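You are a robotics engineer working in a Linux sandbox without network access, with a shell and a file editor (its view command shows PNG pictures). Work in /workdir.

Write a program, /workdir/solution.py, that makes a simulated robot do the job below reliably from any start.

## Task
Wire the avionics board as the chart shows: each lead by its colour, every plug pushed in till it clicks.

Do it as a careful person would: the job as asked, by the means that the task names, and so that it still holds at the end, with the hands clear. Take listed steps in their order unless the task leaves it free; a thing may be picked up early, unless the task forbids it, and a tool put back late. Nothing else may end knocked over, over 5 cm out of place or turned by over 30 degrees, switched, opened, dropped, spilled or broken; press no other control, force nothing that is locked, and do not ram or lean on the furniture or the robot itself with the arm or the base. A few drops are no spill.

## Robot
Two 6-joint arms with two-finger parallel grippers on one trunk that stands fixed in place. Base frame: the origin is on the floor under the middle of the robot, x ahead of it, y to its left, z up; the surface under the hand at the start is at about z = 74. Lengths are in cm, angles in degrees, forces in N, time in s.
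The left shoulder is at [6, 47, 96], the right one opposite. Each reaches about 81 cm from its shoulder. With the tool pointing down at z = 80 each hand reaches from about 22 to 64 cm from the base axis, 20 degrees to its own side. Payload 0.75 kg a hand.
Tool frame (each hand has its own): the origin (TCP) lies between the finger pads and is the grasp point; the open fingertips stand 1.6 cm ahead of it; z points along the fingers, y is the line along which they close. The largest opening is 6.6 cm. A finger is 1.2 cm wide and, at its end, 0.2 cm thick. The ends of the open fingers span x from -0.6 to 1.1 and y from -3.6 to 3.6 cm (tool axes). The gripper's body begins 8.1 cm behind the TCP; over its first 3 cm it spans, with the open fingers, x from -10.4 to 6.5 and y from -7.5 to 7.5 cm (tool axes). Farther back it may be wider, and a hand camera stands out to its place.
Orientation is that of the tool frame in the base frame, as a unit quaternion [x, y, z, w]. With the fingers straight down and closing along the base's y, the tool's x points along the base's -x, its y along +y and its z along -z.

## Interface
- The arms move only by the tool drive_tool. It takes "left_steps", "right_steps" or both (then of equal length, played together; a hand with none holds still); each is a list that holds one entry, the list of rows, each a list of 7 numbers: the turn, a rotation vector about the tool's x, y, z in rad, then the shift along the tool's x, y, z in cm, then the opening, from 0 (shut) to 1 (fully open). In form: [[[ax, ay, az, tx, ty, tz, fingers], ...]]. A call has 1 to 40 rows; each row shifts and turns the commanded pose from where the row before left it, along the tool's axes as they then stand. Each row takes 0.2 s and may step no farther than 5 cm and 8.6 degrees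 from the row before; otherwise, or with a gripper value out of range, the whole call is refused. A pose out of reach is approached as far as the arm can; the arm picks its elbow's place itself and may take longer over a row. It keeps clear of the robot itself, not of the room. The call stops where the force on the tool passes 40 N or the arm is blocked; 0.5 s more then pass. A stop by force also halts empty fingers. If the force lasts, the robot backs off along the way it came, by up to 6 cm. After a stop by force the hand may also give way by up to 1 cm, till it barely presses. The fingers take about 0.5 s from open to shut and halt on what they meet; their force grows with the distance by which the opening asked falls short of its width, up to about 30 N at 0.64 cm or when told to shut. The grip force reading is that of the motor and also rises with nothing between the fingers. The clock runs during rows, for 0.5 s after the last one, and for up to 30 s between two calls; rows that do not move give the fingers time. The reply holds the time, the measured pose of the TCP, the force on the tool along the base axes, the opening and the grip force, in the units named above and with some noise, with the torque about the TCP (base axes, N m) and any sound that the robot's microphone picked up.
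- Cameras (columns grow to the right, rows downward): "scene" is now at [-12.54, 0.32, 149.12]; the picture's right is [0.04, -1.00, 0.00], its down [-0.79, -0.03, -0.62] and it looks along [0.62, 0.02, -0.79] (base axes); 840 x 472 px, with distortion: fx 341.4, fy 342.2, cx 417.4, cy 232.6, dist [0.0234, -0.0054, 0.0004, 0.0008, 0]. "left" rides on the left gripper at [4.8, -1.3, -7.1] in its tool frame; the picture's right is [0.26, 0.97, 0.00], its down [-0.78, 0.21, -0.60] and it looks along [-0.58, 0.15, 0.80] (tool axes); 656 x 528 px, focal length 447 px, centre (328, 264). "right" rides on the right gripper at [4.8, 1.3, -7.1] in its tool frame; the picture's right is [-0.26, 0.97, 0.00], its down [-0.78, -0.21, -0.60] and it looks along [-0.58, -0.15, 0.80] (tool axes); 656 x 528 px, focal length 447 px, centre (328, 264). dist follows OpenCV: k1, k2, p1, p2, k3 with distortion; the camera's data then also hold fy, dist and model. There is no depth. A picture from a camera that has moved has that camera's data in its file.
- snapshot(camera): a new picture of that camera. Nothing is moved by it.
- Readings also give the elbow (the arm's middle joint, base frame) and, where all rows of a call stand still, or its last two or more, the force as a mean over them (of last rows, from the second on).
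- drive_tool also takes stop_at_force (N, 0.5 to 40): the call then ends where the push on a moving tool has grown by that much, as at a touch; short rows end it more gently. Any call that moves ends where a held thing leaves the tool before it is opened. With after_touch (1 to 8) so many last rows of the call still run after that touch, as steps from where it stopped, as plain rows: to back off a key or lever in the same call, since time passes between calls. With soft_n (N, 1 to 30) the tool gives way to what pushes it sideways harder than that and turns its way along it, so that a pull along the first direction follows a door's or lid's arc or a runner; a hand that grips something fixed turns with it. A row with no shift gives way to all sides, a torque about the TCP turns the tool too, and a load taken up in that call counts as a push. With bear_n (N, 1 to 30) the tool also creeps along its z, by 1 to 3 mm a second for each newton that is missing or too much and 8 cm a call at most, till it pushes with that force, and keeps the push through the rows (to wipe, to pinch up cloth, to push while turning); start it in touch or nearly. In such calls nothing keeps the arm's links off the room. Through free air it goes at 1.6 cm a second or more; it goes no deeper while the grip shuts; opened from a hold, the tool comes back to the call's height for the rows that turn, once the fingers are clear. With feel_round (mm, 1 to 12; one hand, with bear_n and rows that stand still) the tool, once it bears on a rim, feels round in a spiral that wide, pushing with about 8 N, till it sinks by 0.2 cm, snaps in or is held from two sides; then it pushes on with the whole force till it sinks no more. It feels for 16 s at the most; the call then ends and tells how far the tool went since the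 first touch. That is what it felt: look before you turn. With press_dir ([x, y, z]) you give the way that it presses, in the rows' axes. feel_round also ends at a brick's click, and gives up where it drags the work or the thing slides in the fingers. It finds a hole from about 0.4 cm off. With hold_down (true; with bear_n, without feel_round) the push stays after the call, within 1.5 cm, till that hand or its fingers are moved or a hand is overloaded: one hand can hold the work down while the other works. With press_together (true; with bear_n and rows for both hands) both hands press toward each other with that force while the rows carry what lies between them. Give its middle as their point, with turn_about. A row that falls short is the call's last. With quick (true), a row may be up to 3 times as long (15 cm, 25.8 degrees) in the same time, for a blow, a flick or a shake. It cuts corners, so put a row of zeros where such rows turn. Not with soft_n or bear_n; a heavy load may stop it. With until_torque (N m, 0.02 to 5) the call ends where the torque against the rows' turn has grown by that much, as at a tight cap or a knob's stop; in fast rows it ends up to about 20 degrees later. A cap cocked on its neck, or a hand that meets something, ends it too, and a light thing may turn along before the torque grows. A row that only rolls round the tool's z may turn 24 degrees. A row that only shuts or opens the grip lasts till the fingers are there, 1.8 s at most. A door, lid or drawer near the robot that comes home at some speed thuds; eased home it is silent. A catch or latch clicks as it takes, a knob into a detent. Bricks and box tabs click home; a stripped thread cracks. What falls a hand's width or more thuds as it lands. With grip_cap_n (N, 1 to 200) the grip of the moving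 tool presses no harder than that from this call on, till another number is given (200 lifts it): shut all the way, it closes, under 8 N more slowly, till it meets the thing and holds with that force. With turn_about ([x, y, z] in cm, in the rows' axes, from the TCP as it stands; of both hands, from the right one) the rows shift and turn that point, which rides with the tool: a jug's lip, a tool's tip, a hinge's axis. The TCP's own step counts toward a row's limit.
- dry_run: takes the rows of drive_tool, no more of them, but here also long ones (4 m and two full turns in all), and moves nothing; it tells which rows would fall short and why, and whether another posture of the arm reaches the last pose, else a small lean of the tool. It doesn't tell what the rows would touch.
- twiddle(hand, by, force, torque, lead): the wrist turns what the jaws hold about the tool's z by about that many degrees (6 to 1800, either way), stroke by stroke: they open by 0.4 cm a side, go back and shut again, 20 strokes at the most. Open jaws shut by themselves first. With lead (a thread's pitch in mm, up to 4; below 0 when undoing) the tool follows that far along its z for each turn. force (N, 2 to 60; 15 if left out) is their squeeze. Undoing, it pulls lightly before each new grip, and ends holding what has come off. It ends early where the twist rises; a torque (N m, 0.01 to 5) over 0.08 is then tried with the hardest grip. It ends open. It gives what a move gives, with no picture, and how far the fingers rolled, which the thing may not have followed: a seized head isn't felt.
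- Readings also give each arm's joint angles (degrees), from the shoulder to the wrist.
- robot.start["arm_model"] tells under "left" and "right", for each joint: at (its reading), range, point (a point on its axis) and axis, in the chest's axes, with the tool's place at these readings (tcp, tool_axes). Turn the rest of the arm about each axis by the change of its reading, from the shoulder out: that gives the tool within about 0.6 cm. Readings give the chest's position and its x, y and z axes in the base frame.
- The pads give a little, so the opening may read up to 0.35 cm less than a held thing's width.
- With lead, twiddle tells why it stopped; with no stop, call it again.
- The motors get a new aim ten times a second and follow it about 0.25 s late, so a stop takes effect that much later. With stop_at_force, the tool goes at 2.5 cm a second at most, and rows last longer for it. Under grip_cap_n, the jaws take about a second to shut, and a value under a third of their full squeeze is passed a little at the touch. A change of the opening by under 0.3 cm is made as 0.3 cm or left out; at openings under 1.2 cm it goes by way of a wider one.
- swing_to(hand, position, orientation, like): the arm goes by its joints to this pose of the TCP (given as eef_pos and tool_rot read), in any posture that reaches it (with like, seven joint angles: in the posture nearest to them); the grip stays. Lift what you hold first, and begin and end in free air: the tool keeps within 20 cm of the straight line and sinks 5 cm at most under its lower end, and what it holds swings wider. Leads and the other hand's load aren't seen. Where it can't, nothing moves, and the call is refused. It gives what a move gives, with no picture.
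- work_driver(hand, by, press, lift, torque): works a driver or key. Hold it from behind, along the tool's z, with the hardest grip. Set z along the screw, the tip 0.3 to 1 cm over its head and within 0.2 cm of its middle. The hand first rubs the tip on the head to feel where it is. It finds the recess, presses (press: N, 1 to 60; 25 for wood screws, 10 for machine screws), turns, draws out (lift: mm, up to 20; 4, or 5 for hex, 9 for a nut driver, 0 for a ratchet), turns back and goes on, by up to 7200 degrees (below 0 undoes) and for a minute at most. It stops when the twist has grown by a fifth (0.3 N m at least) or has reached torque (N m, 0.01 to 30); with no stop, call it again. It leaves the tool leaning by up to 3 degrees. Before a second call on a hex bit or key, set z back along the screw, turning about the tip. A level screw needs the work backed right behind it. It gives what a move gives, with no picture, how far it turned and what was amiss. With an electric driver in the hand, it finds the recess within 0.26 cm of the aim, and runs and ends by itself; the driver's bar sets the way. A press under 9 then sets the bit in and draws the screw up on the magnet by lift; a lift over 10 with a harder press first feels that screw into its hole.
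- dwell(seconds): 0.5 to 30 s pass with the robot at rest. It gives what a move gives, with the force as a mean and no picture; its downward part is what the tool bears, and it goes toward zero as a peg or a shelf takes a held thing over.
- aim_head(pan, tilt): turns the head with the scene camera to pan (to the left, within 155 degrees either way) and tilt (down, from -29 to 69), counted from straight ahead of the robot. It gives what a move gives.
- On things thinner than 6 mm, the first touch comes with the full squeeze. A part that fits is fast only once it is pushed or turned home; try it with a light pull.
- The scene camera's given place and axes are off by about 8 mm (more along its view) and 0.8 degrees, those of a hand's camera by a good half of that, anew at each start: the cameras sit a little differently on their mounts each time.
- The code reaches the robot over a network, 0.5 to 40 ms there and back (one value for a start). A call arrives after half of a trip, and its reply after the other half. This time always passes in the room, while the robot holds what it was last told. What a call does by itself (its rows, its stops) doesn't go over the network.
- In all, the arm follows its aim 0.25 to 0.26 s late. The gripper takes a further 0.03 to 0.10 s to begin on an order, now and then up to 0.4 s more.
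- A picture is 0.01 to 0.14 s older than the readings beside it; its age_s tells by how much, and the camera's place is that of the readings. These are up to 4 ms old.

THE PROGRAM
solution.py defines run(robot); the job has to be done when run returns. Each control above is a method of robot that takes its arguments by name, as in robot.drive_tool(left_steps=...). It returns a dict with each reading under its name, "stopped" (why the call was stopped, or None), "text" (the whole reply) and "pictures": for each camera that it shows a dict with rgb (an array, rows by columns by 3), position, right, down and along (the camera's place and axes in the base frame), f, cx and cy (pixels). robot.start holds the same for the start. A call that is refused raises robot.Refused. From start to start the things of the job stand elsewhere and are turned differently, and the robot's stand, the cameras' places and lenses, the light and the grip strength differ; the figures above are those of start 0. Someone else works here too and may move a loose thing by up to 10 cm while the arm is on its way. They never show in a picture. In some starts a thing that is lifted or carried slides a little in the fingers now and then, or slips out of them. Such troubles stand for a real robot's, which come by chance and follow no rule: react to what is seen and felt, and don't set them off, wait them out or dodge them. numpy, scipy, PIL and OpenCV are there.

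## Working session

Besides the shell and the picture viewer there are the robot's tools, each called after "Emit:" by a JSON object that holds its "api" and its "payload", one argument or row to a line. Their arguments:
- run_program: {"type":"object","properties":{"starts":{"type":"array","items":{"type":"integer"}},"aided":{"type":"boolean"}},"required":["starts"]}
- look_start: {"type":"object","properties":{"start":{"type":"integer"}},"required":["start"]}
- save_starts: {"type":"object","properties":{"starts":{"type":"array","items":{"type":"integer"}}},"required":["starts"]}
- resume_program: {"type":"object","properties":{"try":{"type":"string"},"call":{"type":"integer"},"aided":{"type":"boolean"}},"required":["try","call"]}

Start 0 reads:
t: 0.0
left_eef_pos: [34.2, 8.41, 100.46]
left_tool_rot: [0.001, 1.0, 0.006, -0.005]
left_ft_force: [-0.3, 0.2, -0.8]
left_ft_torque: [0.0, -0.02, -0.01]
left_finger_gap: 6.59
left_grasp_force: 0.0
left_joint angles: [53.8, 25.2, 0.0, 65.2, 0.1, 90.6, 53.7]
left_elbow: [16.7, 32.38, 120.61]
right_eef_pos: [34.99, -22.81, 105.2]
right_tool_rot: [-0.001, 1.0, -0.005, -0.005]
right_ft_force: [-0.5, -0.8, -0.9]
right_ft_torque: [-0.01, 0.0, -0.01]
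right_finger_gap: 6.59
right_grasp_force: 0.1
right_joint angles: [39.8, 4.1, 0.0, 86.5, 0.0, 90.3, 39.7]
right_elbow: [12.2, -41.79, 125.51]
chest position: [-0.02, 0.02, 96.0]
chest axes: [[1.0, 0.0004, 0.0], [-0.0004, 1.0, 0.0], [0.0, 0.0, 1.0]]
head pan, tilt: [2.2, 51.9]
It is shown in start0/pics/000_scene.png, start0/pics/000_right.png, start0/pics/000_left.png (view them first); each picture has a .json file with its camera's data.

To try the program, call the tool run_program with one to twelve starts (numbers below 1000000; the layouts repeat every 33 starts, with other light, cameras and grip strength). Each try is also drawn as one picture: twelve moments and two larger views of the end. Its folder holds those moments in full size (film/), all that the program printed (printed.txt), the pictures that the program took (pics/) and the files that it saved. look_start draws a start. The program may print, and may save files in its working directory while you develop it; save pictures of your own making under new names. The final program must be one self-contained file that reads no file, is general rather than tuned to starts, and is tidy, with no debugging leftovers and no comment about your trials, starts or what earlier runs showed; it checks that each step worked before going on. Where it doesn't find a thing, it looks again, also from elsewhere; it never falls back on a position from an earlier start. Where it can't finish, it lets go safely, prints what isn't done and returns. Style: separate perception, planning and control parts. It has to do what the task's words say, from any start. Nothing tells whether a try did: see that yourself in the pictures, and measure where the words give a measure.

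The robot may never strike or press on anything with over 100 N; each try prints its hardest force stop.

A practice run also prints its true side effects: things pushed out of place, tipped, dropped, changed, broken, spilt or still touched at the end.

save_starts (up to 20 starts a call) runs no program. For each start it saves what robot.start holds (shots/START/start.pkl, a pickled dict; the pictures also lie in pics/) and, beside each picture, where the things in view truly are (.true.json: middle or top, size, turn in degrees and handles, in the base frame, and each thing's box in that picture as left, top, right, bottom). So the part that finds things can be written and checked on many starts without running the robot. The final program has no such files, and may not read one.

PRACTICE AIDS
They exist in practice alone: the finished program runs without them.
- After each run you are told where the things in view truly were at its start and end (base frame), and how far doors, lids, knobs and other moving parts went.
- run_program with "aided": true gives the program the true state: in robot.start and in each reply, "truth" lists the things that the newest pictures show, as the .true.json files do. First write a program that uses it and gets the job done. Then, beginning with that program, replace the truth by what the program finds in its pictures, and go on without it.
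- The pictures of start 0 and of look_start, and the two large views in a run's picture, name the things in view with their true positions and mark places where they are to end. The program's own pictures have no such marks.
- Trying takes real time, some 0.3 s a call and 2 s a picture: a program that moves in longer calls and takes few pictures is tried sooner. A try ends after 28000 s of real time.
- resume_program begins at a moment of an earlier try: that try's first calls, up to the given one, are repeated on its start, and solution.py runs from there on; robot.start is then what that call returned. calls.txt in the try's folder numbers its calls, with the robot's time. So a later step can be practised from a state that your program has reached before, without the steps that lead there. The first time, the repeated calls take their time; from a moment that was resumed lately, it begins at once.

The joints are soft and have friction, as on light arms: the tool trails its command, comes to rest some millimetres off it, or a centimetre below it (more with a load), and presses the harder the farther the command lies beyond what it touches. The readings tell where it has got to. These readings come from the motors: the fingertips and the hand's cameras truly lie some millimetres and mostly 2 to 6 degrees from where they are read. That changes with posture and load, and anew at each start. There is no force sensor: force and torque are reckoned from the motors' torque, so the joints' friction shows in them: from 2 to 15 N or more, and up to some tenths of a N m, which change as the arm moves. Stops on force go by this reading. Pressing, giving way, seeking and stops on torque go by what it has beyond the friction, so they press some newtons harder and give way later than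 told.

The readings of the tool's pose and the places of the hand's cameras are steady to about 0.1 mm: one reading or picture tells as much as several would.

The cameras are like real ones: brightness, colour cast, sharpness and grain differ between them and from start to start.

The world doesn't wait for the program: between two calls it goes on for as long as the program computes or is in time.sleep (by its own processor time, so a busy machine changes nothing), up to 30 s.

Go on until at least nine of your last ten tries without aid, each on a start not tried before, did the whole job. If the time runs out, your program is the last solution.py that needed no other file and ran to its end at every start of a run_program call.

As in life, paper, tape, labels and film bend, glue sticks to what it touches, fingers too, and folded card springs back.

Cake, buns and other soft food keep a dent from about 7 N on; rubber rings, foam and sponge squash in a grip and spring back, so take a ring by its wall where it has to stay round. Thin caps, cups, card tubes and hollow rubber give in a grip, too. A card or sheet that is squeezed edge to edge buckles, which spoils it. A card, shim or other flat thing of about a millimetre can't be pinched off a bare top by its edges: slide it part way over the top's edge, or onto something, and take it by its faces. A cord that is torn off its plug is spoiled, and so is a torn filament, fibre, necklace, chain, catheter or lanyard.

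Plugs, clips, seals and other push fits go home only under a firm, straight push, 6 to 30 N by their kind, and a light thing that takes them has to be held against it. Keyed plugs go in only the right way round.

```bash
cd /workdir; ls -laR . | head -50; cat start0/pics/*.json; nproc; free -g; python3 -V; pip list 2>/dev/null
```

```text
.:
total 16
drwxr-xr-x  4 agent agent 4096 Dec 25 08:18 .
drwxr-xr-x 22 root  root  4096 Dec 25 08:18 ..
drwxr-xr-x  2 agent agent 4096 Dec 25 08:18 pics
drwxr-xr-x  3 agent agent 4096 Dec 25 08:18 start0

./pics:
total 8
drwxr-xr-x 2 agent agent 4096 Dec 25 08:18 .
drwxr-xr-x 4 agent agent 4096 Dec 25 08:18 ..

./start0:
total 12
drwxr-xr-x 3 agent agent 4096 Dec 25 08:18 .
drwxr-xr-x 4 agent agent 4096 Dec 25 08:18 ..
drwxr-xr-x 2 agent agent 4096 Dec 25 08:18 pics

./start0/pics:
total 1432
drwxr-xr-x 2 agent agent   4096 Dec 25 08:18 .
drwxr-xr-x 3 agent agent   4096 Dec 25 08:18 ..
-rw-r--r-- 1 agent agent    194 Jan  1  1970 000_left.json
-rw-r--r-- 1 agent agent 544141 Jan  1  1970 000_left.png
-rw-r--r-- 1 agent agent    194 Jan  1  1970 000_right.json
-rw-r--r-- 1 agent agent 413476 Jan  1  1970 000_right.png
-rw-r--r-- 1 agent agent    273 Jan  1  1970 000_scene.json
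-rw-r--r-- 1 agent agent 487094 Jan  1  1970 000_scene.png
{"position": [29.46, 7.06, 107.55], "right": [-0.2543, 0.9671, 0.0157], "down": [0.7818, 0.196, 0.5918], "along": [0.5692, 0.1628, -0.8059], "f": 446.6, "cx": 328.0, "cy": 264.0, "age_s": 0.129}{"position": [30.29, -21.5, 112.34], "right": [0.2542, 0.9671, -0.012], "down": [0.782, -0.1982, 0.5909], "along": [0.5691, -0.1597, -0.8067], "f": 446.6, "cx": 328.0, "cy": 264.0, "age_s": 0.1}{"position": [-12.54, 0.32, 149.12], "right": [0.0396, -0.9992, 0.0], "down": [-0.7868, -0.0312, -0.6165], "along": [0.616, 0.0244, -0.7874], "f": 341.4, "cx": 417.4, "cy": 232.6, "fy": 342.2, "dist": [0.0234, -0.0054, 0.0004, 0.0008, 0], "model": "radial", "age_s": 0.127}2
               total        used        free      shared  buff/cache   available
Mem:               3           0           3           0           0           3
Swap:              0           0           0
Python 3.13.15
```

View /workdir/start0/pics/000_scene.png

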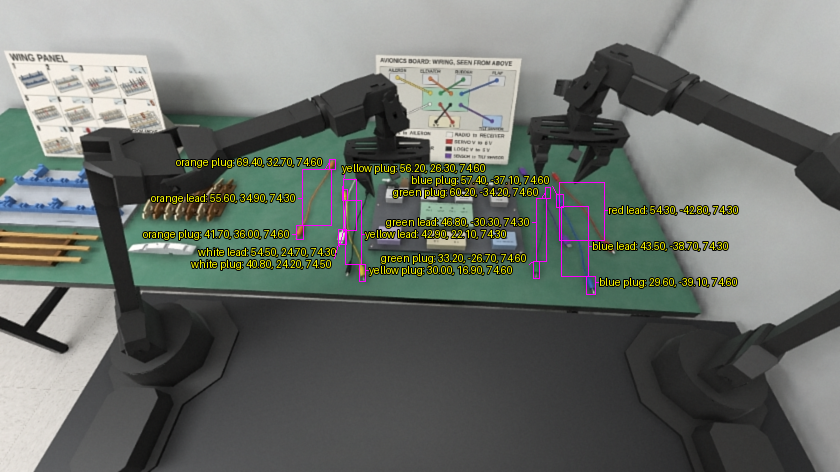

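View /workdir/start0/pics/000_right.png

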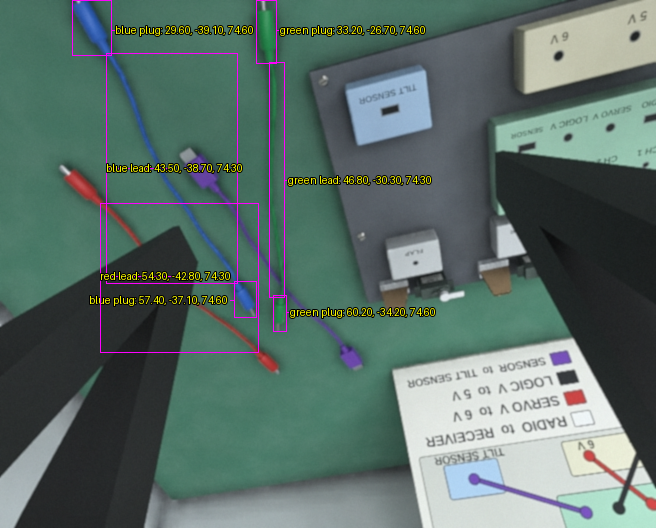

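View /workdir/start0/pics/000_left.png

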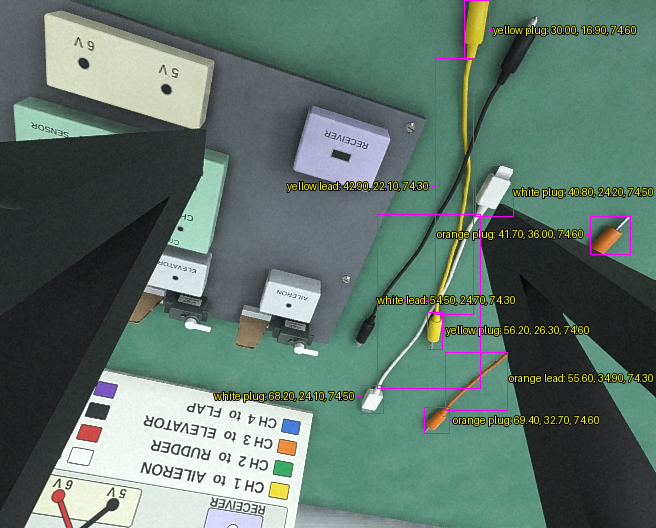

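Emit:
{"api": "save_starts", "payload": {
  "starts": [0,1,2,3,4,5,6,7,8,9,10,11,12,13,14,15,16,17,18,19]
}}

```text
shots/0: start.pkl, pics/000_scene.true.json, pics/000_right.true.json, pics/000_left.true.json
shots/1: start.pkl, pics/000_scene.true.json, pics/000_right.true.json, pics/000_left.true.json
shots/2: start.pkl, pics/000_scene.true.json, pics/000_right.true.json, pics/000_left.true.json
shots/3: start.pkl, pics/000_scene.true.json, pics/000_right.true.json, pics/000_left.true.json
shots/4: start.pkl, pics/000_scene.true.json, pics/000_right.true.json, pics/000_left.true.json
shots/5: start.pkl, pics/000_scene.true.json, pics/000_right.true.json, pics/000_left.true.json
shots/6: start.pkl, pics/000_scene.true.json, pics/000_right.true.json, pics/000_left.true.json
shots/7: start.pkl, pics/000_scene.true.json, pics/000_right.true.json, pics/000_left.true.json
shots/8: start.pkl, pics/000_scene.true.json, pics/000_right.true.json, pics/000_left.true.json
shots/9: start.pkl, pics/000_scene.true.json, pics/000_right.true.json, pics/000_left.true.json
shots/10: start.pkl, pics/000_scene.true.json, pics/000_right.true.json, pics/000_left.true.json
shots/11: start.pkl, pics/000_scene.true.json, pics/000_right.true.json, pics/000_left.true.json
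shots/12: start.pkl, pics/000_scene.true.json, pics/000_right.true.json, pics/000_left.true.json
shots/13: start.pkl, pics/000_scene.true.json, pics/000_right.true.json, pics/000_left.true.json
shots/14: start.pkl, pics/000_scene.true.json, pics/000_right.true.json, pics/000_left.true.json
shots/15: start.pkl, pics/000_scene.true.json, pics/000_right.true.json, pics/000_left.true.json
shots/16: start.pkl, pics/000_scene.true.json, pics/000_right.true.json, pics/000_left.true.json
shots/17: start.pkl, pics/000_scene.true.json, pics/000_right.true.json, pics/000_left.true.json
shots/18: start.pkl, pics/000_scene.true.json, pics/000_right.true.json, pics/000_left.true.json
shots/19: start.pkl, pics/000_scene.true.json, pics/000_right.true.json, pics/000_left.true.json
```

Emit:
{"api": "look_start", "payload": {
  "start": 1
}}

```text
t: 0.0
left_eef_pos: [34.13, 8.52, 100.75]
left_tool_rot: [0.002, 1.0, 0.006, -0.006]
left_ft_force: [-0.5, -0.9, 0.5]
left_ft_torque: [0.03, 0.01, -0.01]
left_finger_gap: 6.6
left_grasp_force: 0.0
left_joint angles: [53.8, 24.9, 0.0, 65.1, 0.2, 91.0, 53.4]
left_elbow: [16.71, 32.51, 120.7]
right_eef_pos: [35.6, -21.82, 106.63]
right_tool_rot: [-0.002, 1.0, -0.004, -0.005]
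right_ft_force: [-0.9, -0.2, -0.2]
right_ft_torque: [0.01, 0.0, -0.03]
right_finger_gap: 6.6
right_grasp_force: 0.2
right_joint angles: [40.4, 6.2, 0.0, 81.0, 0.0, 93.6, 40.2]
right_elbow: [12.99, -41.01, 125.21]
chest position: [-0.01, 0.01, 95.99]
chest axes: [[1.0, 0.0, 0.0], [0.0, 1.0, 0.0], [0.0, 0.0, 1.0]]
head pan, tilt: [9.6, 44.4]
pictures: runs/002_start1/pics/000_scene.png, runs/002_start1/pics/000_right.png, runs/002_start1/pics/000_left.png
```

```bash
cd /workdir; cat shots/0/pics/000_scene.true.json; echo; cat shots/0/pics/000_left.true.json; echo; python3 -c "
import pickle
d=pickle.load(open('shots/0/start.pkl','rb'))
for k,v in d.items():
    if k=='pictures':
        for c,p in v.items(): print(c,{a:(b.shape if a=='rgb' else b) for a,b in p.items()})
    else: print(k,':',v)
"; python3 -c "import cv2,scipy,numpy,PIL;print(cv2.__version__,scipy.__version__,numpy.__version__,PIL.__version__)"; python3 -c "import matplotlib"; python3 -c "import torch"; python3 -c "import sklearn"; which gcc g++ cc
```

```text
{"time_s": 0.0, "things": [{"name": "yellow lead", "centre": [42.9, 22.1, 74.3], "corners": [[32.2, 17.6, 74.6], [32.2, 17.6, 74.6], [54.0, 25.5, 74.6], [54.0, 25.5, 74.6]], "top_z": 74.6, "box": [345, 200, 361, 264]}, {"name": "yellow plug", "centre": [30.0, 16.9, 74.6], "size": [1.2, 1.2, 4.9], "yaw": -71.0, "tilt": 90, "foot_top_z": [74.0, 75.2], "box": [359, 264, 365, 281]}, {"name": "yellow plug", "centre": [56.2, 26.3, 74.6], "size": [1.2, 1.2, 4.9], "yaw": -72.0, "tilt": 90, "foot_top_z": [74.0, 75.2], "box": [342, 189, 347, 200]}, {"name": "green lead", "centre": [46.8, -30.3, 74.3], "corners": [[35.5, -27.1, 74.6], [58.0, -33.3, 74.6], [58.0, -33.3, 74.6], [35.5, -27.1, 74.6]], "top_z": 74.6, "box": [536, 198, 546, 261]}, {"name": "green plug",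 "centre": [33.2, -26.7, 74.6], "size": [1.2, 1.2, 4.9], "yaw": -101.0, "tilt": 90, "foot_top_z": [74.0, 75.2], "box": [533, 261, 539, 278]}, {"name": "green plug", "centre": [60.2, -34.2, 74.6], "size": [1.2, 1.2, 4.9], "yaw": -112.0, "tilt": 90, "foot_top_z": [74.0, 75.2], "box": [545, 187, 550, 198]}, {"name": "orange lead", "centre": [55.6, 34.9, 74.3], "corners": [[44.1, 35.7, 74.6], [67.1, 33.0, 74.6], [67.1, 33.0, 74.6], [44.1, 35.7, 74.6]], "top_z": 74.6, "box": [302, 169, 331, 225]}, {"name": "orange plug", "centre": [41.7, 36.0, 74.6], "size": [1.2, 1.2, 4.9], "yaw": -97.0, "tilt": 90, "foot_top_z": [74.0, 75.2], "box": [296, 225, 303, 239]}, {"name": "orange plug", "centre": [69.4, 32.7, 74.6], "size": [1.2, 1.2, 4.9], "yaw": -97.0, "tilt": 90, "foot_top_z": [74.0, 75.2], "box": [329, 159, 335, 169]}, {"name": "blue lead", "centre": [43.5, -38.7, 74.3], "corners": [[31.9, -39.0, 74.6], [31.9, -39.0, 74.6], [55.1, -37.2, 74.6], [55.1, -37.2, 74.6]], "top_z": 74.6, "box": [561, 206, 588, 276]}, {"name": "blue plug", "centre": [29.6, -39.1, 74.6], "size": [1.2, 1.2, 4.9], "yaw": -86.0, "tilt": 90, "foot_top_z": [74.0, 75.2], "box": [586, 276, 595, 294]}, {"name": "blue plug", "centre": [57.4, -37.1, 74.6], "size": [1.2, 1.2, 4.9], "yaw": -86.0, "tilt": 90, "foot_top_z": [74.0, 75.2], "box": [556, 194, 563, 207]}, {"name": "white lead", "centre": [54.5, 24.7, 74.3], "corners": [[42.9, 24.2, 74.5], [42.9, 24.2, 74.5], [66.1, 24.1, 74.5], [66.1, 24.1, 74.5]], "top_z": 74.5, "box": [343, 179, 356, 230]}, {"name": "white plug", "centre": [40.8, 24.2, 74.5], "size": [1.7, 1.0, 4.4], "yaw": -90.0, "tilt": 90, "foot_top_z": [74.0, 75.0], "box": [338, 229, 346, 244]}, {"name": "white plug", "centre": [68.2, 24.1, 74.5], "size": [1.7, 1.0, 4.4], "yaw": -90.0, "tilt": 90, "foot_top_z":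 [74.0, 75.0]}, {"name": "red lead", "centre": [54.3, -42.8, 74.3], "corners": [[43.2, -46.1, 74.6], [43.2, -46.1, 74.6], [65.1, -38.5, 74.6], [65.1, -38.5, 74.6]], "top_z": 74.6, "box": [559, 182, 604, 240]}]}
{"time_s": 0.0, "things": [{"name": "yellow lead", "centre": [42.9, 22.1, 74.3], "corners": [[32.2, 17.6, 74.6], [32.2, 17.6, 74.6], [54.0, 25.5, 74.6], [54.0, 25.5, 74.6]], "top_z": 74.6, "box": [435, 58, 473, 314]}, {"name": "yellow plug", "centre": [30.0, 16.9, 74.6], "size": [1.2, 1.2, 4.9], "yaw": -71.0, "tilt": 90, "foot_top_z": [74.0, 75.2], "box": [464, 0, 489, 59]}, {"name": "yellow plug", "centre": [56.2, 26.3, 74.6], "size": [1.2, 1.2, 4.9], "yaw": -72.0, "tilt": 90, "foot_top_z": [74.0, 75.2], "box": [427, 312, 442, 349]}, {"name": "green lead", "centre": [46.8, -30.3, 74.3], "corners": [[35.5, -27.1, 74.6], [58.0, -33.3, 74.6], [58.0, -33.3, 74.6], [35.5, -27.1, 74.6]], "top_z": 74.6}, {"name": "green plug", "centre": [33.2, -26.7, 74.6], "size": [1.2, 1.2, 4.9], "yaw": -101.0, "tilt": 90, "foot_top_z": [74.0, 75.2]}, {"name": "green plug", "centre": [60.2, -34.2, 74.6], "size": [1.2, 1.2, 4.9], "yaw": -112.0, "tilt": 90, "foot_top_z": [74.0, 75.2]}, {"name": "orange lead", "centre": [55.6, 34.9, 74.3], "corners": [[44.1, 35.7, 74.6], [67.1, 33.0, 74.6], [67.1, 33.0, 74.6], [44.1, 35.7, 74.6]], "top_z": 74.6, "box": [445, 352, 507, 410]}, {"name": "orange plug", "centre": [41.7, 36.0, 74.6], "size": [1.2, 1.2, 4.9], "yaw": -97.0, "tilt": 90, "foot_top_z": [74.0, 75.2], "box": [590, 216, 630, 254]}, {"name": "orange plug", "centre": [69.4, 32.7, 74.6], "size": [1.2, 1.2, 4.9], "yaw": -97.0, "tilt": 90, "foot_top_z": [74.0, 75.2], "box": [424, 407, 449, 433]}, {"name": "blue lead", "centre": [43.5, -38.7, 74.3], "corners": [[31.9, -39.0, 74.6], [31.9, -39.0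, 74.6], [55.1, -37.2, 74.6], [55.1, -37.2, 74.6]], "top_z": 74.6}, {"name": "blue plug", "centre": [29.6, -39.1, 74.6], "size": [1.2, 1.2, 4.9], "yaw": -86.0, "tilt": 90, "foot_top_z": [74.0, 75.2]}, {"name": "blue plug", "centre": [57.4, -37.1, 74.6], "size": [1.2, 1.2, 4.9], "yaw": -86.0, "tilt": 90, "foot_top_z": [74.0, 75.2]}, {"name": "white lead", "centre": [54.5, 24.7, 74.3], "corners": [[42.9, 24.2, 74.5], [42.9, 24.2, 74.5], [66.1, 24.1, 74.5], [66.1, 24.1, 74.5]], "top_z": 74.5, "box": [377, 214, 480, 388]}, {"name": "white plug", "centre": [40.8, 24.2, 74.5], "size": [1.7, 1.0, 4.4], "yaw": -90.0, "tilt": 90, "foot_top_z": [74.0, 75.0], "box": [475, 165, 513, 216]}, {"name": "white plug", "centre": [68.2, 24.1, 74.5], "size": [1.7, 1.0, 4.4], "yaw": -90.0, "tilt": 90, "foot_top_z": [74.0, 75.0], "box": [361, 385, 383, 413]}, {"name": "red lead", "centre": [54.3, -42.8, 74.3], "corners": [[43.2, -46.1, 74.6], [43.2, -46.1, 74.6], [65.1, -38.5, 74.6], [65.1, -38.5, 74.6]], "top_z": 74.6}]}
stopped : None
text : t: 0.0
left_eef_pos: [34.2, 8.41, 100.46]
left_tool_rot: [0.001, 1.0, 0.006, -0.005]
left_ft_force: [-0.3, 0.2, -0.8]
left_ft_torque: [0.0, -0.02, -0.01]
left_finger_gap: 6.59
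left_grasp_force: 0.0
left_joint angles: [53.8, 25.2, 0.0, 65.2, 0.1, 90.6, 53.7]
left_elbow: [16.7, 32.38, 120.61]
right_eef_pos: [34.99, -22.81, 105.2]
right_tool_rot: [-0.001, 1.0, -0.005, -0.005]
right_ft_force: [-0.5, -0.8, -0.9]
right_ft_torque: [-0.01, 0.0, -0.01]
right_finger_gap: 6.59
right_grasp_force: 0.1
right_joint angles: [39.8, 4.1, 0.0, 86.5, 0.0, 90.3, 39.7]
right_elbow: [12.2, -41.79, 125.51]
chest position: [-0.02, 0.02, 96.0]
chest axes: [[1.0, 0.0004, 0.0], [-0.0004, 1.0, 0.0], [0.0, 0.0, 1.0]]
head pan, tilt: [2.2, 51.9]
t : 0.0
left_eef_pos : [34.2, 8.41, 100.46]
left_tool_rot : [0.001, 1.0, 0.006, -0.005]
left_ft_force : [-0.3, 0.2, -0.8]
left_ft_torque : [0.0, -0.02, -0.01]
left_finger_gap : 6.59
left_grasp_force : 0.0
left_joint angles : [53.8, 25.2, 0.0, 65.2, 0.1, 90.6, 53.7]
left_elbow : [16.7, 32.38, 120.61]
right_eef_pos : [34.99, -22.81, 105.2]
right_tool_rot : [-0.001, 1.0, -0.005, -0.005]
right_ft_force : [-0.5, -0.8, -0.9]
right_ft_torque : [-0.01, 0.0, -0.01]
right_finger_gap : 6.59
right_grasp_force : 0.1
right_joint angles : [39.8, 4.1, 0.0, 86.5, 0.0, 90.3, 39.7]
right_elbow : [12.2, -41.79, 125.51]
chest position : [-0.02, 0.02, 96.0]
chest axes : [[1.0, 0.0004, 0.0], [-0.0004, 1.0, 0.0], [0.0, 0.0, 1.0]]
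head pan, tilt : [2.2, 51.9]
scene {'position': array([-12.54,   0.32, 149.12]), 'right': array([ 0.0396, -0.9992,  0.    ]), 'down': array([-0.7868, -0.0312, -0.6165]), 'along': array([ 0.616 ,  0.0244, -0.7874]), 'f': 341.4, 'cx': 417.4, 'cy': 232.6, 'fy': 342.2, 'dist': array([ 0.0234, -0.0054,  0.0004,  0.0008,  0.    ]), 'model': 'radial', 'age_s': 0.127, 'rgb': (472, 840, 3)}
right {'position': array([ 30.29, -21.5 , 112.34]), 'right': array([ 0.2542,  0.9671, -0.012 ]), 'down': array([ 0.782 , -0.1982,  0.5909]), 'along': array([ 0.5691, -0.1597, -0.8067]), 'f': 446.6, 'cx': 328.0, 'cy': 264.0, 'age_s': 0.1, 'rgb': (528, 656, 3)}
left {'position': array([ 29.46,   7.06, 107.55]), 'right': array([-0.2543,  0.9671,  0.0157]), 'down': array([0.7818, 0.196 , 0.5918]), 'along': array([ 0.5692,  0.1628, -0.8059]), 'f': 446.6, 'cx': 328.0, 'cy': 264.0, 'age_s': 0.129, 'rgb': (528, 656, 3)}
arm_model : {'left': {'at': [53.82, 25.16, 0.0, 65.23, 0.09, 90.59, 53.67], 'range': [[-175.0, 175.0], [-104.0, 70.0], [0.0, 0.0], [2.0, 178.0], [-175.0, 175.0], [-105.0, 126.0], [-175.0, 175.0]], 'point': [[6.0, 47.0, -4.8], [6.0, 47.0, 0.0], [6.0, 47.0, 0.0], [16.71, 32.35, 24.62], [28.52, 16.21, 24.49], [34.42, 8.14, 24.42], [34.3, 8.27, 13.95]], 'axis': [[0.0, 0.0, -1.0], [0.8072, 0.5903, 0.0], [0.0, 0.0, 0.0], [0.8072, 0.5903, 0.0], [-0.5903, 0.8072, 0.0068], [0.8072, 0.5903, -0.0015], [0.0113, -0.0129, 0.9999]], 'slides': [False, False, False, False, False, False, False], 'tcp': [34.2, 8.4, 4.45], 'tool_axes': [[-0.9999, 0.0018, 0.0105], [0.0019, 0.9999, 0.0128], [-0.0105, 0.0129, -0.9999]]}, 'right': {'at': [39.85, 4.08, 0.0, 86.55, -0.05, 90.29, 39.72], 'range': [[-175.0, 175.0], [-104.0, 70.0], [0.0, 0.0], [2.0, 178.0], [-175.0, 175.0], [-105.0, 126.0], [-175.0, 175.0]], 'point':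 [[6.0, -47.0, -4.81], [6.0, -47.0, 0.0], [6.0, -47.0, 0.0], [12.2, -41.83, 29.5], [27.55, -29.01, 29.28], [35.23, -22.61, 29.18], [35.11, -22.72, 18.7]], 'axis': [[0.0, 0.0, 1.0], [-0.6408, 0.7677, 0.0], [0.0, 0.0, 0.0], [-0.6408, 0.7677, 0.0], [0.7677, 0.6407, -0.0108], [-0.6408, 0.7677, -0.0009], [-0.0116, -0.0108, -0.9999]], 'slides': [False, False, False, False, False, False, False], 'tcp': [35.0, -22.82, 9.2], 'tool_axes': [[-0.9999, -0.0014, 0.0108], [-0.0016, 0.9999, -0.0108], [-0.0108, -0.0108, -0.9999]]}}
4.12.0 1.16.1 2.3.5 12.3.0Traceback (most recent call last):
  File "<string>", line 1, in <module>
    import matplotlib
ModuleNotFoundError: No module named 'matplotlib'
Traceback (most recent call last):
  File "<string>", line 1, in <module>
    import torch
ModuleNotFoundError: No module named 'torch'
Traceback (most recent call last):
  File "<string>", line 1, in <module>
    import sklearn
ModuleNotFoundError: No module named 'sklearn'
which: no gcc in (/usr/local/sbin:/usr/local/bin:/usr/sbin:/usr/bin:/sbin:/bin)
which: no g++ in (/usr/local/sbin:/usr/local/bin:/usr/sbin:/usr/bin:/sbin:/bin)
which: no cc in (/usr/local/sbin:/usr/local/bin:/usr/sbin:/usr/bin:/sbin:/bin)
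```

View /workdir/runs/002_start1/pics/000_scene.png

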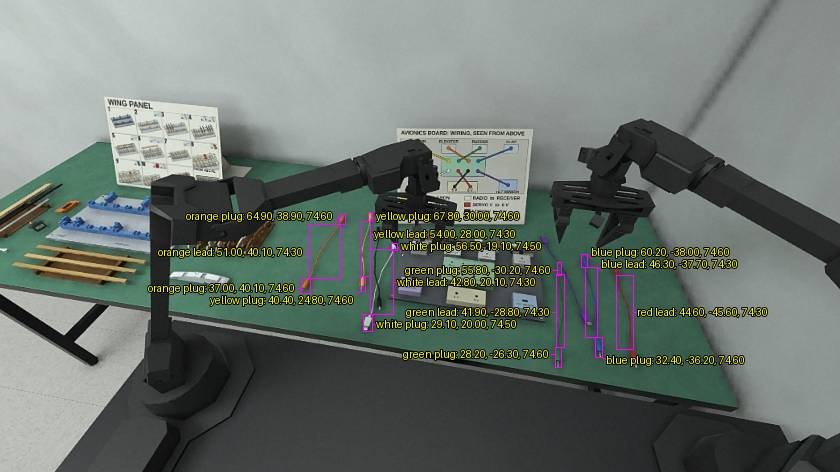

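Emit:
{"api": "save_starts", "payload": {
  "starts": [20,21,22,23,24,25,26,27,28,29,30,31,32]
}}

```text
shots/20: start.pkl, pics/000_scene.true.json, pics/000_right.true.json, pics/000_left.true.json
shots/21: start.pkl, pics/000_scene.true.json, pics/000_right.true.json, pics/000_left.true.json
shots/22: start.pkl, pics/000_scene.true.json, pics/000_right.true.json, pics/000_left.true.json
shots/23: start.pkl, pics/000_scene.true.json, pics/000_right.true.json, pics/000_left.true.json
shots/24: start.pkl, pics/000_scene.true.json, pics/000_right.true.json, pics/000_left.true.json
shots/25: start.pkl, pics/000_scene.true.json, pics/000_right.true.json, pics/000_left.true.json
shots/26: start.pkl, pics/000_scene.true.json, pics/000_right.true.json, pics/000_left.true.json
shots/27: start.pkl, pics/000_scene.true.json, pics/000_right.true.json, pics/000_left.true.json
shots/28: start.pkl, pics/000_scene.true.json, pics/000_right.true.json, pics/000_left.true.json
shots/29: start.pkl, pics/000_scene.true.json, pics/000_right.true.json, pics/000_left.true.json
shots/30: start.pkl, pics/000_scene.true.json, pics/000_right.true.json, pics/000_left.true.json
shots/31: start.pkl, pics/000_scene.true.json, pics/000_right.true.json, pics/000_left.true.json
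shots/32: start.pkl, pics/000_scene.true.json, pics/000_right.true.json, pics/000_left.true.json
```

```bash
cd /workdir; mkdir -p v; cat > mont.py <<'E'
import pickle,cv2,numpy as np,sys
ims=[]
for s in range(12):
    d=pickle.load(open(f'shots/{s}/start.pkl','rb'))
    im=d['pictures']['left']['rgb'][:,:,::-1].copy()
    im=cv2.rotate(im,cv2.ROTATE_180)
    im=cv2.resize(im,None,fx=.75,fy=.75,interpolation=cv2.INTER_AREA)
    cv2.putText(im,str(s),(5,25),0,1,(0,0,255),2)
    ims.append(im)
cv2.imwrite('v/m.png',np.vstack([np.hstack(ims[i*4:i*4+4]) for i in range(3)]))
E
python3 mont.py; python3 - <<'E'
import json,pickle
for s in range(33):
    d=pickle.load(open(f'shots/{s}/start.pkl','rb'))
    t=json.load(open(f'shots/{s}/pics/000_scene.true.json'))['things']
    print(s,d['head pan, tilt'],d['left_eef_pos'],d['right_eef_pos'],' '.join(f"{x['name'][:3]}({x['centre'][0]:.0f},{x['centre'][1]:.0f})" for x in t if 'plug' in x['name']), set(x['name'] for x in t if 'plug' not in x['name'] and 'lead' not in x['name']))
E
```

```text
0 [2.2, 51.9] [34.2, 8.41, 100.46] [34.99, -22.81, 105.2] yel(30,17) yel(56,26) gre(33,-27) gre(60,-34) ora(42,36) ora(69,33) blu(30,-39) blu(57,-37) whi(41,24) whi(68,24) set()
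1 [9.6, 44.4] [34.13, 8.52, 100.75] [35.6, -21.82, 106.63] yel(40,25) yel(68,30) gre(28,-26) gre(56,-30) ora(37,40) ora(65,39) blu(32,-36) blu(60,-38) whi(29,20) whi(56,19) set()
2 [-4.6, 58.7] [35.06, 2.85, 96.99] [36.92, -25.66, 104.11] yel(46,25) gre(47,-32) ora(47,41) blu(32,-39) blu(60,-42) whi(30,21) whi(58,24) red(25,-50) red(52,-44) set()
3 [-18.2, 62.6] [35.06, 2.87, 97.06] [37.14, -29.82, 109.62] yel(25,28) yel(53,27) gre(23,-26) gre(51,-27) ora(34,38) ora(62,38) blu(24,-40) blu(51,-37) whi(26,23) whi(53,22) set()
4 [-20.3, 57.4] [34.49, 7.09, 97.06] [37.93, -31.9, 99.32] yel(33,24) yel(60,26) gre(32,-29) gre(60,-29) ora(22,38) ora(50,38) blu(24,-39) blu(52,-38) whi(48,22) red(30,-42) set()
5 [-2.4, 60.5] [27.56, 8.54, 107.82] [35.08, -22.71, 105.83] yel(29,27) yel(57,27) gre(31,-31) gre(59,-31) ora(43,42) ora(70,35) blu(34,-38) blu(62,-38) whi(29,18) whi(56,22) set()
6 [-5.9, 55.1] [28.65, 2.75, 103.9] [47.53, -34.91, 99.81] yel(47,25) gre(23,-29) gre(50,-27) ora(27,37) ora(55,40) blu(31,-49) blu(57,-38) whi(32,25) whi(60,25) red(46,-52) set()
7 [-0.9, 56.3] [34.68, 5.91, 97.04] [32.2, -33.86, 106.8] yel(25,20) yel(53,20) gre(36,-37) gre(63,-36) ora(36,30) ora(63,35) blu(26,-45) blu(54,-45) whi(28,13) whi(55,16) set()
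8 [2.9, 61.9] [35.1, 2.62, 99.69] [38.05, -29.01, 99.97] yel(24,24) yel(52,26) gre(30,-29) gre(57,-37) ora(32,40) ora(58,32) blu(21,-39) blu(49,-39) whi(32,20) whi(60,19) set()
9 [-8.1, 55.6] [28.48, 4.75, 105.71] [33.12, -25.47, 101.36] yel(22,26) yel(50,28) gre(32,-30) gre(58,-21) ora(24,39) ora(52,42) blu(22,-38) blu(49,-37) whi(21,21) whi(48,23) set()
10 [-22.0, 47.8] [34.96, 3.8, 97.02] [34.06, -28.91, 107.98] yel(32,23) yel(60,22) gre(25,-29) gre(52,-32) ora(40,31) blu(25,-45) blu(53,-45) whi(28,18) whi(55,17) red(34,-52) set()
11 [2.0, 53.2] [28.13, 6.43, 105.94] [44.83, -28.52, 100.19] yel(29,23) yel(56,25) gre(28,-25) gre(56,-30) ora(39,20) ora(66,27) blu(28,-35) blu(56,-39) whi(31,15) whi(57,20) set()
12 [-18.9, 56.2] [35.12, 1.33, 96.92] [36.61, -46.48, 101.61] yel(24,6) yel(51,15) gre(28,-38) gre(55,-41) ora(37,33) ora(64,25) blu(34,-51) blu(62,-50) whi(31,13) whi(58,11) set()
13 [1.8, 53.7] [34.53, 7.09, 103.81] [38.59, -32.93, 108.51] yel(28,19) yel(56,21) gre(26,-30) gre(54,-31) ora(26,37) ora(54,37) blu(28,-39) blu(56,-40) whi(35,23) whi(62,17) set()
14 [7.1, 53.1] [35.19, -0.33, 96.98] [31.28, -33.28, 107.21] yel(28,21) yel(55,15) gre(35,-33) gre(62,-40) ora(34,32) blu(28,-46) blu(56,-46) whi(36,18) whi(64,22) red(38,-54) set()
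15 [-10.8, 43.0] [34.89, 4.41, 99.07] [31.25, -16.57, 109.68] yel(38,27) yel(66,30) gre(30,-23) gre(58,-29) ora(35,38) ora(63,34) blu(36,-32) blu(63,-34) whi(32,18) whi(60,20) set()
16 [-6.6, 52.4] [28.44, 4.9, 104.54] [38.45, -30.81, 99.47] yel(39,28) yel(67,28) gre(38,-29) gre(64,-38) ora(36,42) ora(63,36) blu(28,-40) blu(56,-39) whi(40,23) whi(67,19) set()
17 [2.3, 58.4] [34.98, 3.47, 96.96] [34.46, -23.6, 109.82] yel(36,28) yel(63,34) gre(24,-23) gre(51,-28) ora(28,38) ora(55,43) blu(24,-33) blu(52,-33) whi(25,23) whi(52,22) set()
18 [-24.8, 50.3] [28.73, -1.43, 97.04] [34.11, -31.86, 106.59] yel(26,15) yel(54,14) gre(34,-39) gre(62,-40) ora(34,26) ora(61,23) blu(27,-37) blu(55,-37) whi(23,9) whi(51,11) set()
19 [-8.1, 49.4] [28.4, 4.94, 105.46] [36.51, -20.16, 101.89] yel(30,27) yel(58,24) gre(34,-27) gre(62,-27) ora(39,34) ora(67,33) blu(38,-42) blu(66,-43) whi(34,22) whi(62,21) set()
20 [4.9, 49.3] [33.79, 10.04, 102.84] [43.08, -33.11, 104.9] yel(40,25) yel(68,26) gre(39,-32) gre(66,-25) ora(35,40) ora(63,41) blu(38,-40) blu(66,-45) whi(34,20) whi(61,20) set()
21 [-0.4, 48.6] [28.12, 6.56, 105.06] [37.72, -25.18, 103.63] yel(34,26) yel(61,22) gre(33,-30) gre(60,-28) ora(40,40) ora(68,38) blu(33,-38) blu(60,-40) whi(40,20) whi(68,21) set()
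22 [-10.2, 55.2] [35.01, 3.14, 97.0] [33.86, -30.48, 103.35] yel(36,21) yel(64,19) gre(34,-33) gre(62,-34) ora(43,30) ora(70,36) blu(33,-43) blu(60,-40) whi(32,11) whi(59,15) set()
23 [1.6, 43.8] [28.04, 6.76, 105.19] [34.79, -23.15, 105.83] yel(37,22) yel(65,20) gre(40,-36) gre(67,-28) ora(35,33) ora(63,36) blu(39,-45) blu(67,-40) whi(31,13) whi(58,18) set()
24 [-2.0, 48.1] [34.62, 6.63, 103.41] [37.83, -29.65, 102.67] yel(42,26) yel(69,20) gre(32,-26) gre(60,-28) ora(38,40) ora(66,38) blu(36,-40) blu(63,-38) whi(41,21) whi(68,16) set()
25 [5.7, 50.0] [34.75, 5.24, 100.0] [41.46, -28.83, 105.55] yel(32,25) yel(60,25) gre(30,-29) gre(57,-27) ora(43,41) ora(69,31) blu(38,-37) blu(66,-39) whi(36,21) whi(63,21) set()
26 [-23.7, 59.9] [35.21, -1.13, 96.89] [37.33, -29.93, 102.0] yel(31,22) yel(59,23) gre(36,-37) gre(64,-42) ora(39,30) ora(67,32) blu(24,-52) blu(51,-45) whi(26,13) whi(53,15) set()
27 [2.1, 65.4] [34.42, 7.69, 100.69] [38.25, -23.53, 105.55] yel(28,29) yel(56,30) gre(24,-30) gre(52,-28) ora(30,35) ora(58,39) blu(30,-39) blu(58,-38) whi(22,18) whi(50,20) set()
28 [-9.7, 55.3] [35.18, -0.49, 96.95] [34.12, -36.48, 103.6] yel(37,19) yel(65,22) gre(42,-34) gre(68,-43) ora(32,31) ora(60,31) blu(32,-43) blu(60,-43) whi(30,14) whi(57,17) set()
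29 [7.5, 47.7] [34.44, 7.38, 99.87] [30.25, -18.31, 108.15] yel(29,14) yel(54,25) gre(44,-28) gre(72,-27) ora(30,34) ora(56,42) blu(29,-37) blu(56,-33) whi(33,22) whi(60,19) set()
30 [-5.4, 54.6] [34.96, 4.25, 99.49] [36.42, -26.47, 100.56] yel(28,28) yel(55,27) gre(30,-29) gre(58,-27) ora(26,37) ora(54,38) blu(35,-42) blu(61,-33) whi(22,18) whi(49,23) set()
31 [-4.9, 61.2] [35.05, 3.08, 96.99] [32.12, -26.78, 109.95] yel(25,21) yel(52,23) gre(25,-28) gre(52,-36) ora(26,33) ora(54,32) blu(39,-47) blu(67,-45) whi(39,18) whi(66,24) set()
32 [-8.3, 43.2] [34.38, 7.74, 97.09] [29.45, -19.53, 109.72] yel(33,24) yel(61,27) gre(31,-26) gre(58,-31) ora(30,37) ora(58,35) blu(31,-39) blu(59,-39) whi(40,22) whi(68,23) set()
```

View /workdir/v/m.png

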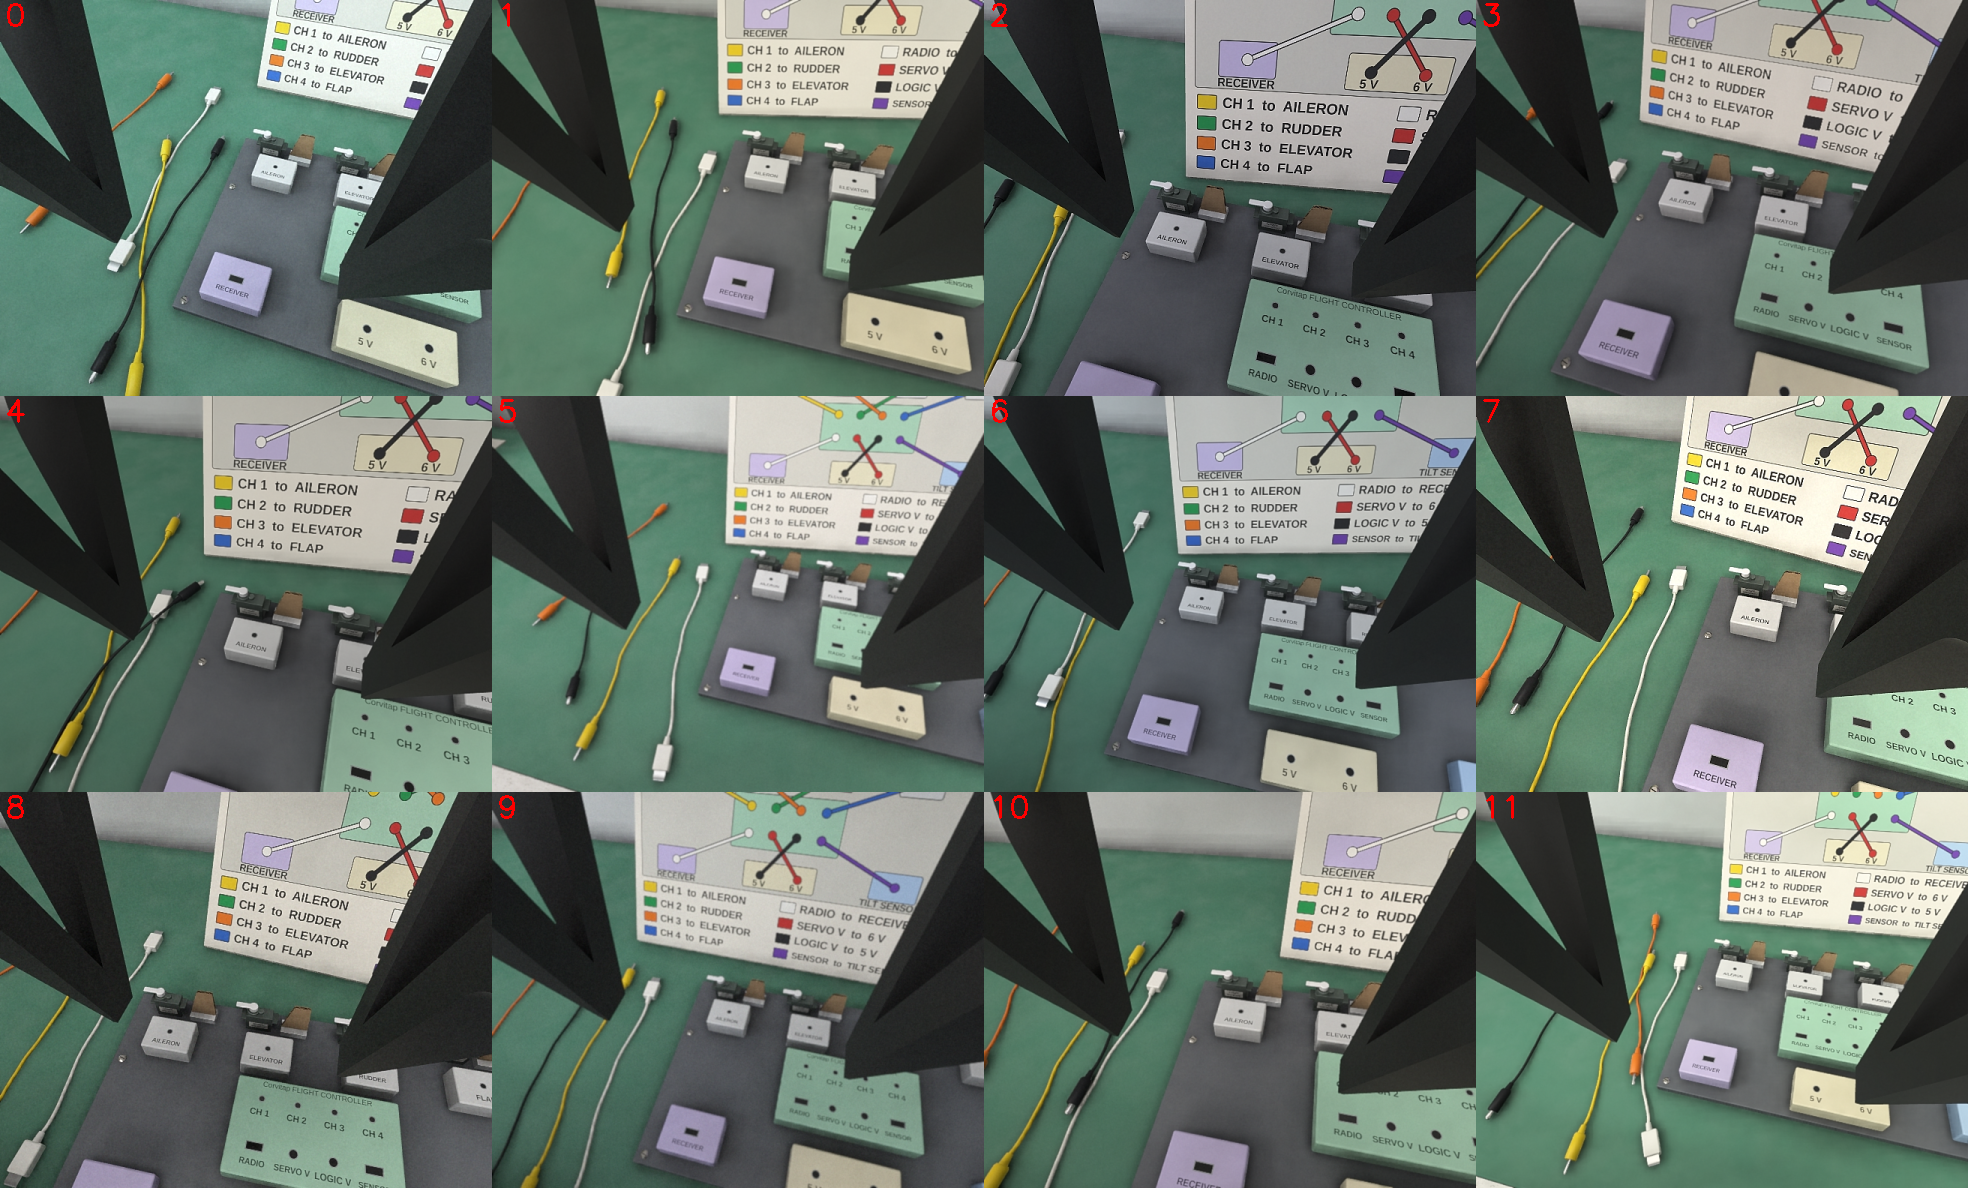

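```bash
cd /workdir; cat > solution.py <<'E'
import numpy as np, time, pickle
from scipy.spatial.transform import Rotation as Rot

def pose(r,h): return np.array(r[h+'_eef_pos']), Rot.from_quat(r[h+'_tool_rot']).as_matrix()
def rows_to(p0,R0,p1,R1,g,v=3.0,w=7.0):
    rv=Rot.from_matrix(R0.T@R1).as_rotvec()
    n=int(max(1,np.ceil(np.linalg.norm(p1-p0)/v),np.ceil(np.degrees(np.linalg.norm(rv))/w)))
    out=[];R=R0
    for i in range(n):
        out.append([*(rv/n),*(R.T@((p1-p0)/n)),g]); R=R@Rot.from_rotvec(rv/n).as_matrix()
    return [[float(x) for x in r] for r in out]
def tool(az,tilt):
    D=np.diag([-1.,1,-1])
    return Rot.from_euler('z',az,degrees=True).as_matrix()@Rot.from_euler('y',-tilt,degrees=True).as_matrix()@D
def run(robot):
    print([m for m in dir(robot) if not m.startswith('_')])
    st={'r':robot.start}
    def go(h,p,R,g=1.0):
        p0,R0=pose(st['r'],h); t=time.time()
        r=robot.drive_tool(**{h+'_steps':[rows_to(p0,R0,np.array(p,float),R,g)]}); st['r']=r
        q,S=pose(r,h)
        print('go',h,p,'->',q,np.round(np.degrees(Rot.from_matrix(S@R.T).as_rotvec()),2),r['stopped'],list(r['pictures']),r['t'],round(time.time()-t,2))
        return r
    def snap(c):
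        t=time.time(); r=robot.snapshot(camera=c); print('snap',c,list(r['pictures']),r.get('t'),round(time.time()-t,2)); return r
    r=go('left',[25,40,105],tool(-30,0)); print(r['text']); print(r.keys())
    for i in range(3):
        r=robot.drive_tool(left_steps=[[[0,0,0,0,0,0,1.0]]]); print(r['left_eef_pos'],r['left_tool_rot'],r['t'])
    st['r']=r
    go('right',[25,-40,105],tool(30,0))
    r=robot.aim_head(pan=0,tilt=50); print(r['text'])
    r=snap('scene'); print(r['text']); print(r.get('truth'))
    go('right',[40,-8,92],tool(0,-20)); snap('right')
    go('right',[44,-8,85],tool(20,0),0.2); snap('right')
    go('right',[55,-8,95],tool(10,45),1); snap('right')
    go('right',[30,-15,100],tool(90,60),0.2)
    go('left',[30,15,100],tool(-90,60),1); snap('left'); snap('right'); snap('scene')
    go('left',[36,25,90],tool(0,0),1)
    go('left',[39,24.2,78],tool(0,0),1); snap('left')
    r=robot.dry_run(left_steps=[[[0,0,0,-50,0,0,1.0]]]); print(r['text'])
E
```

```text
(no output)
```

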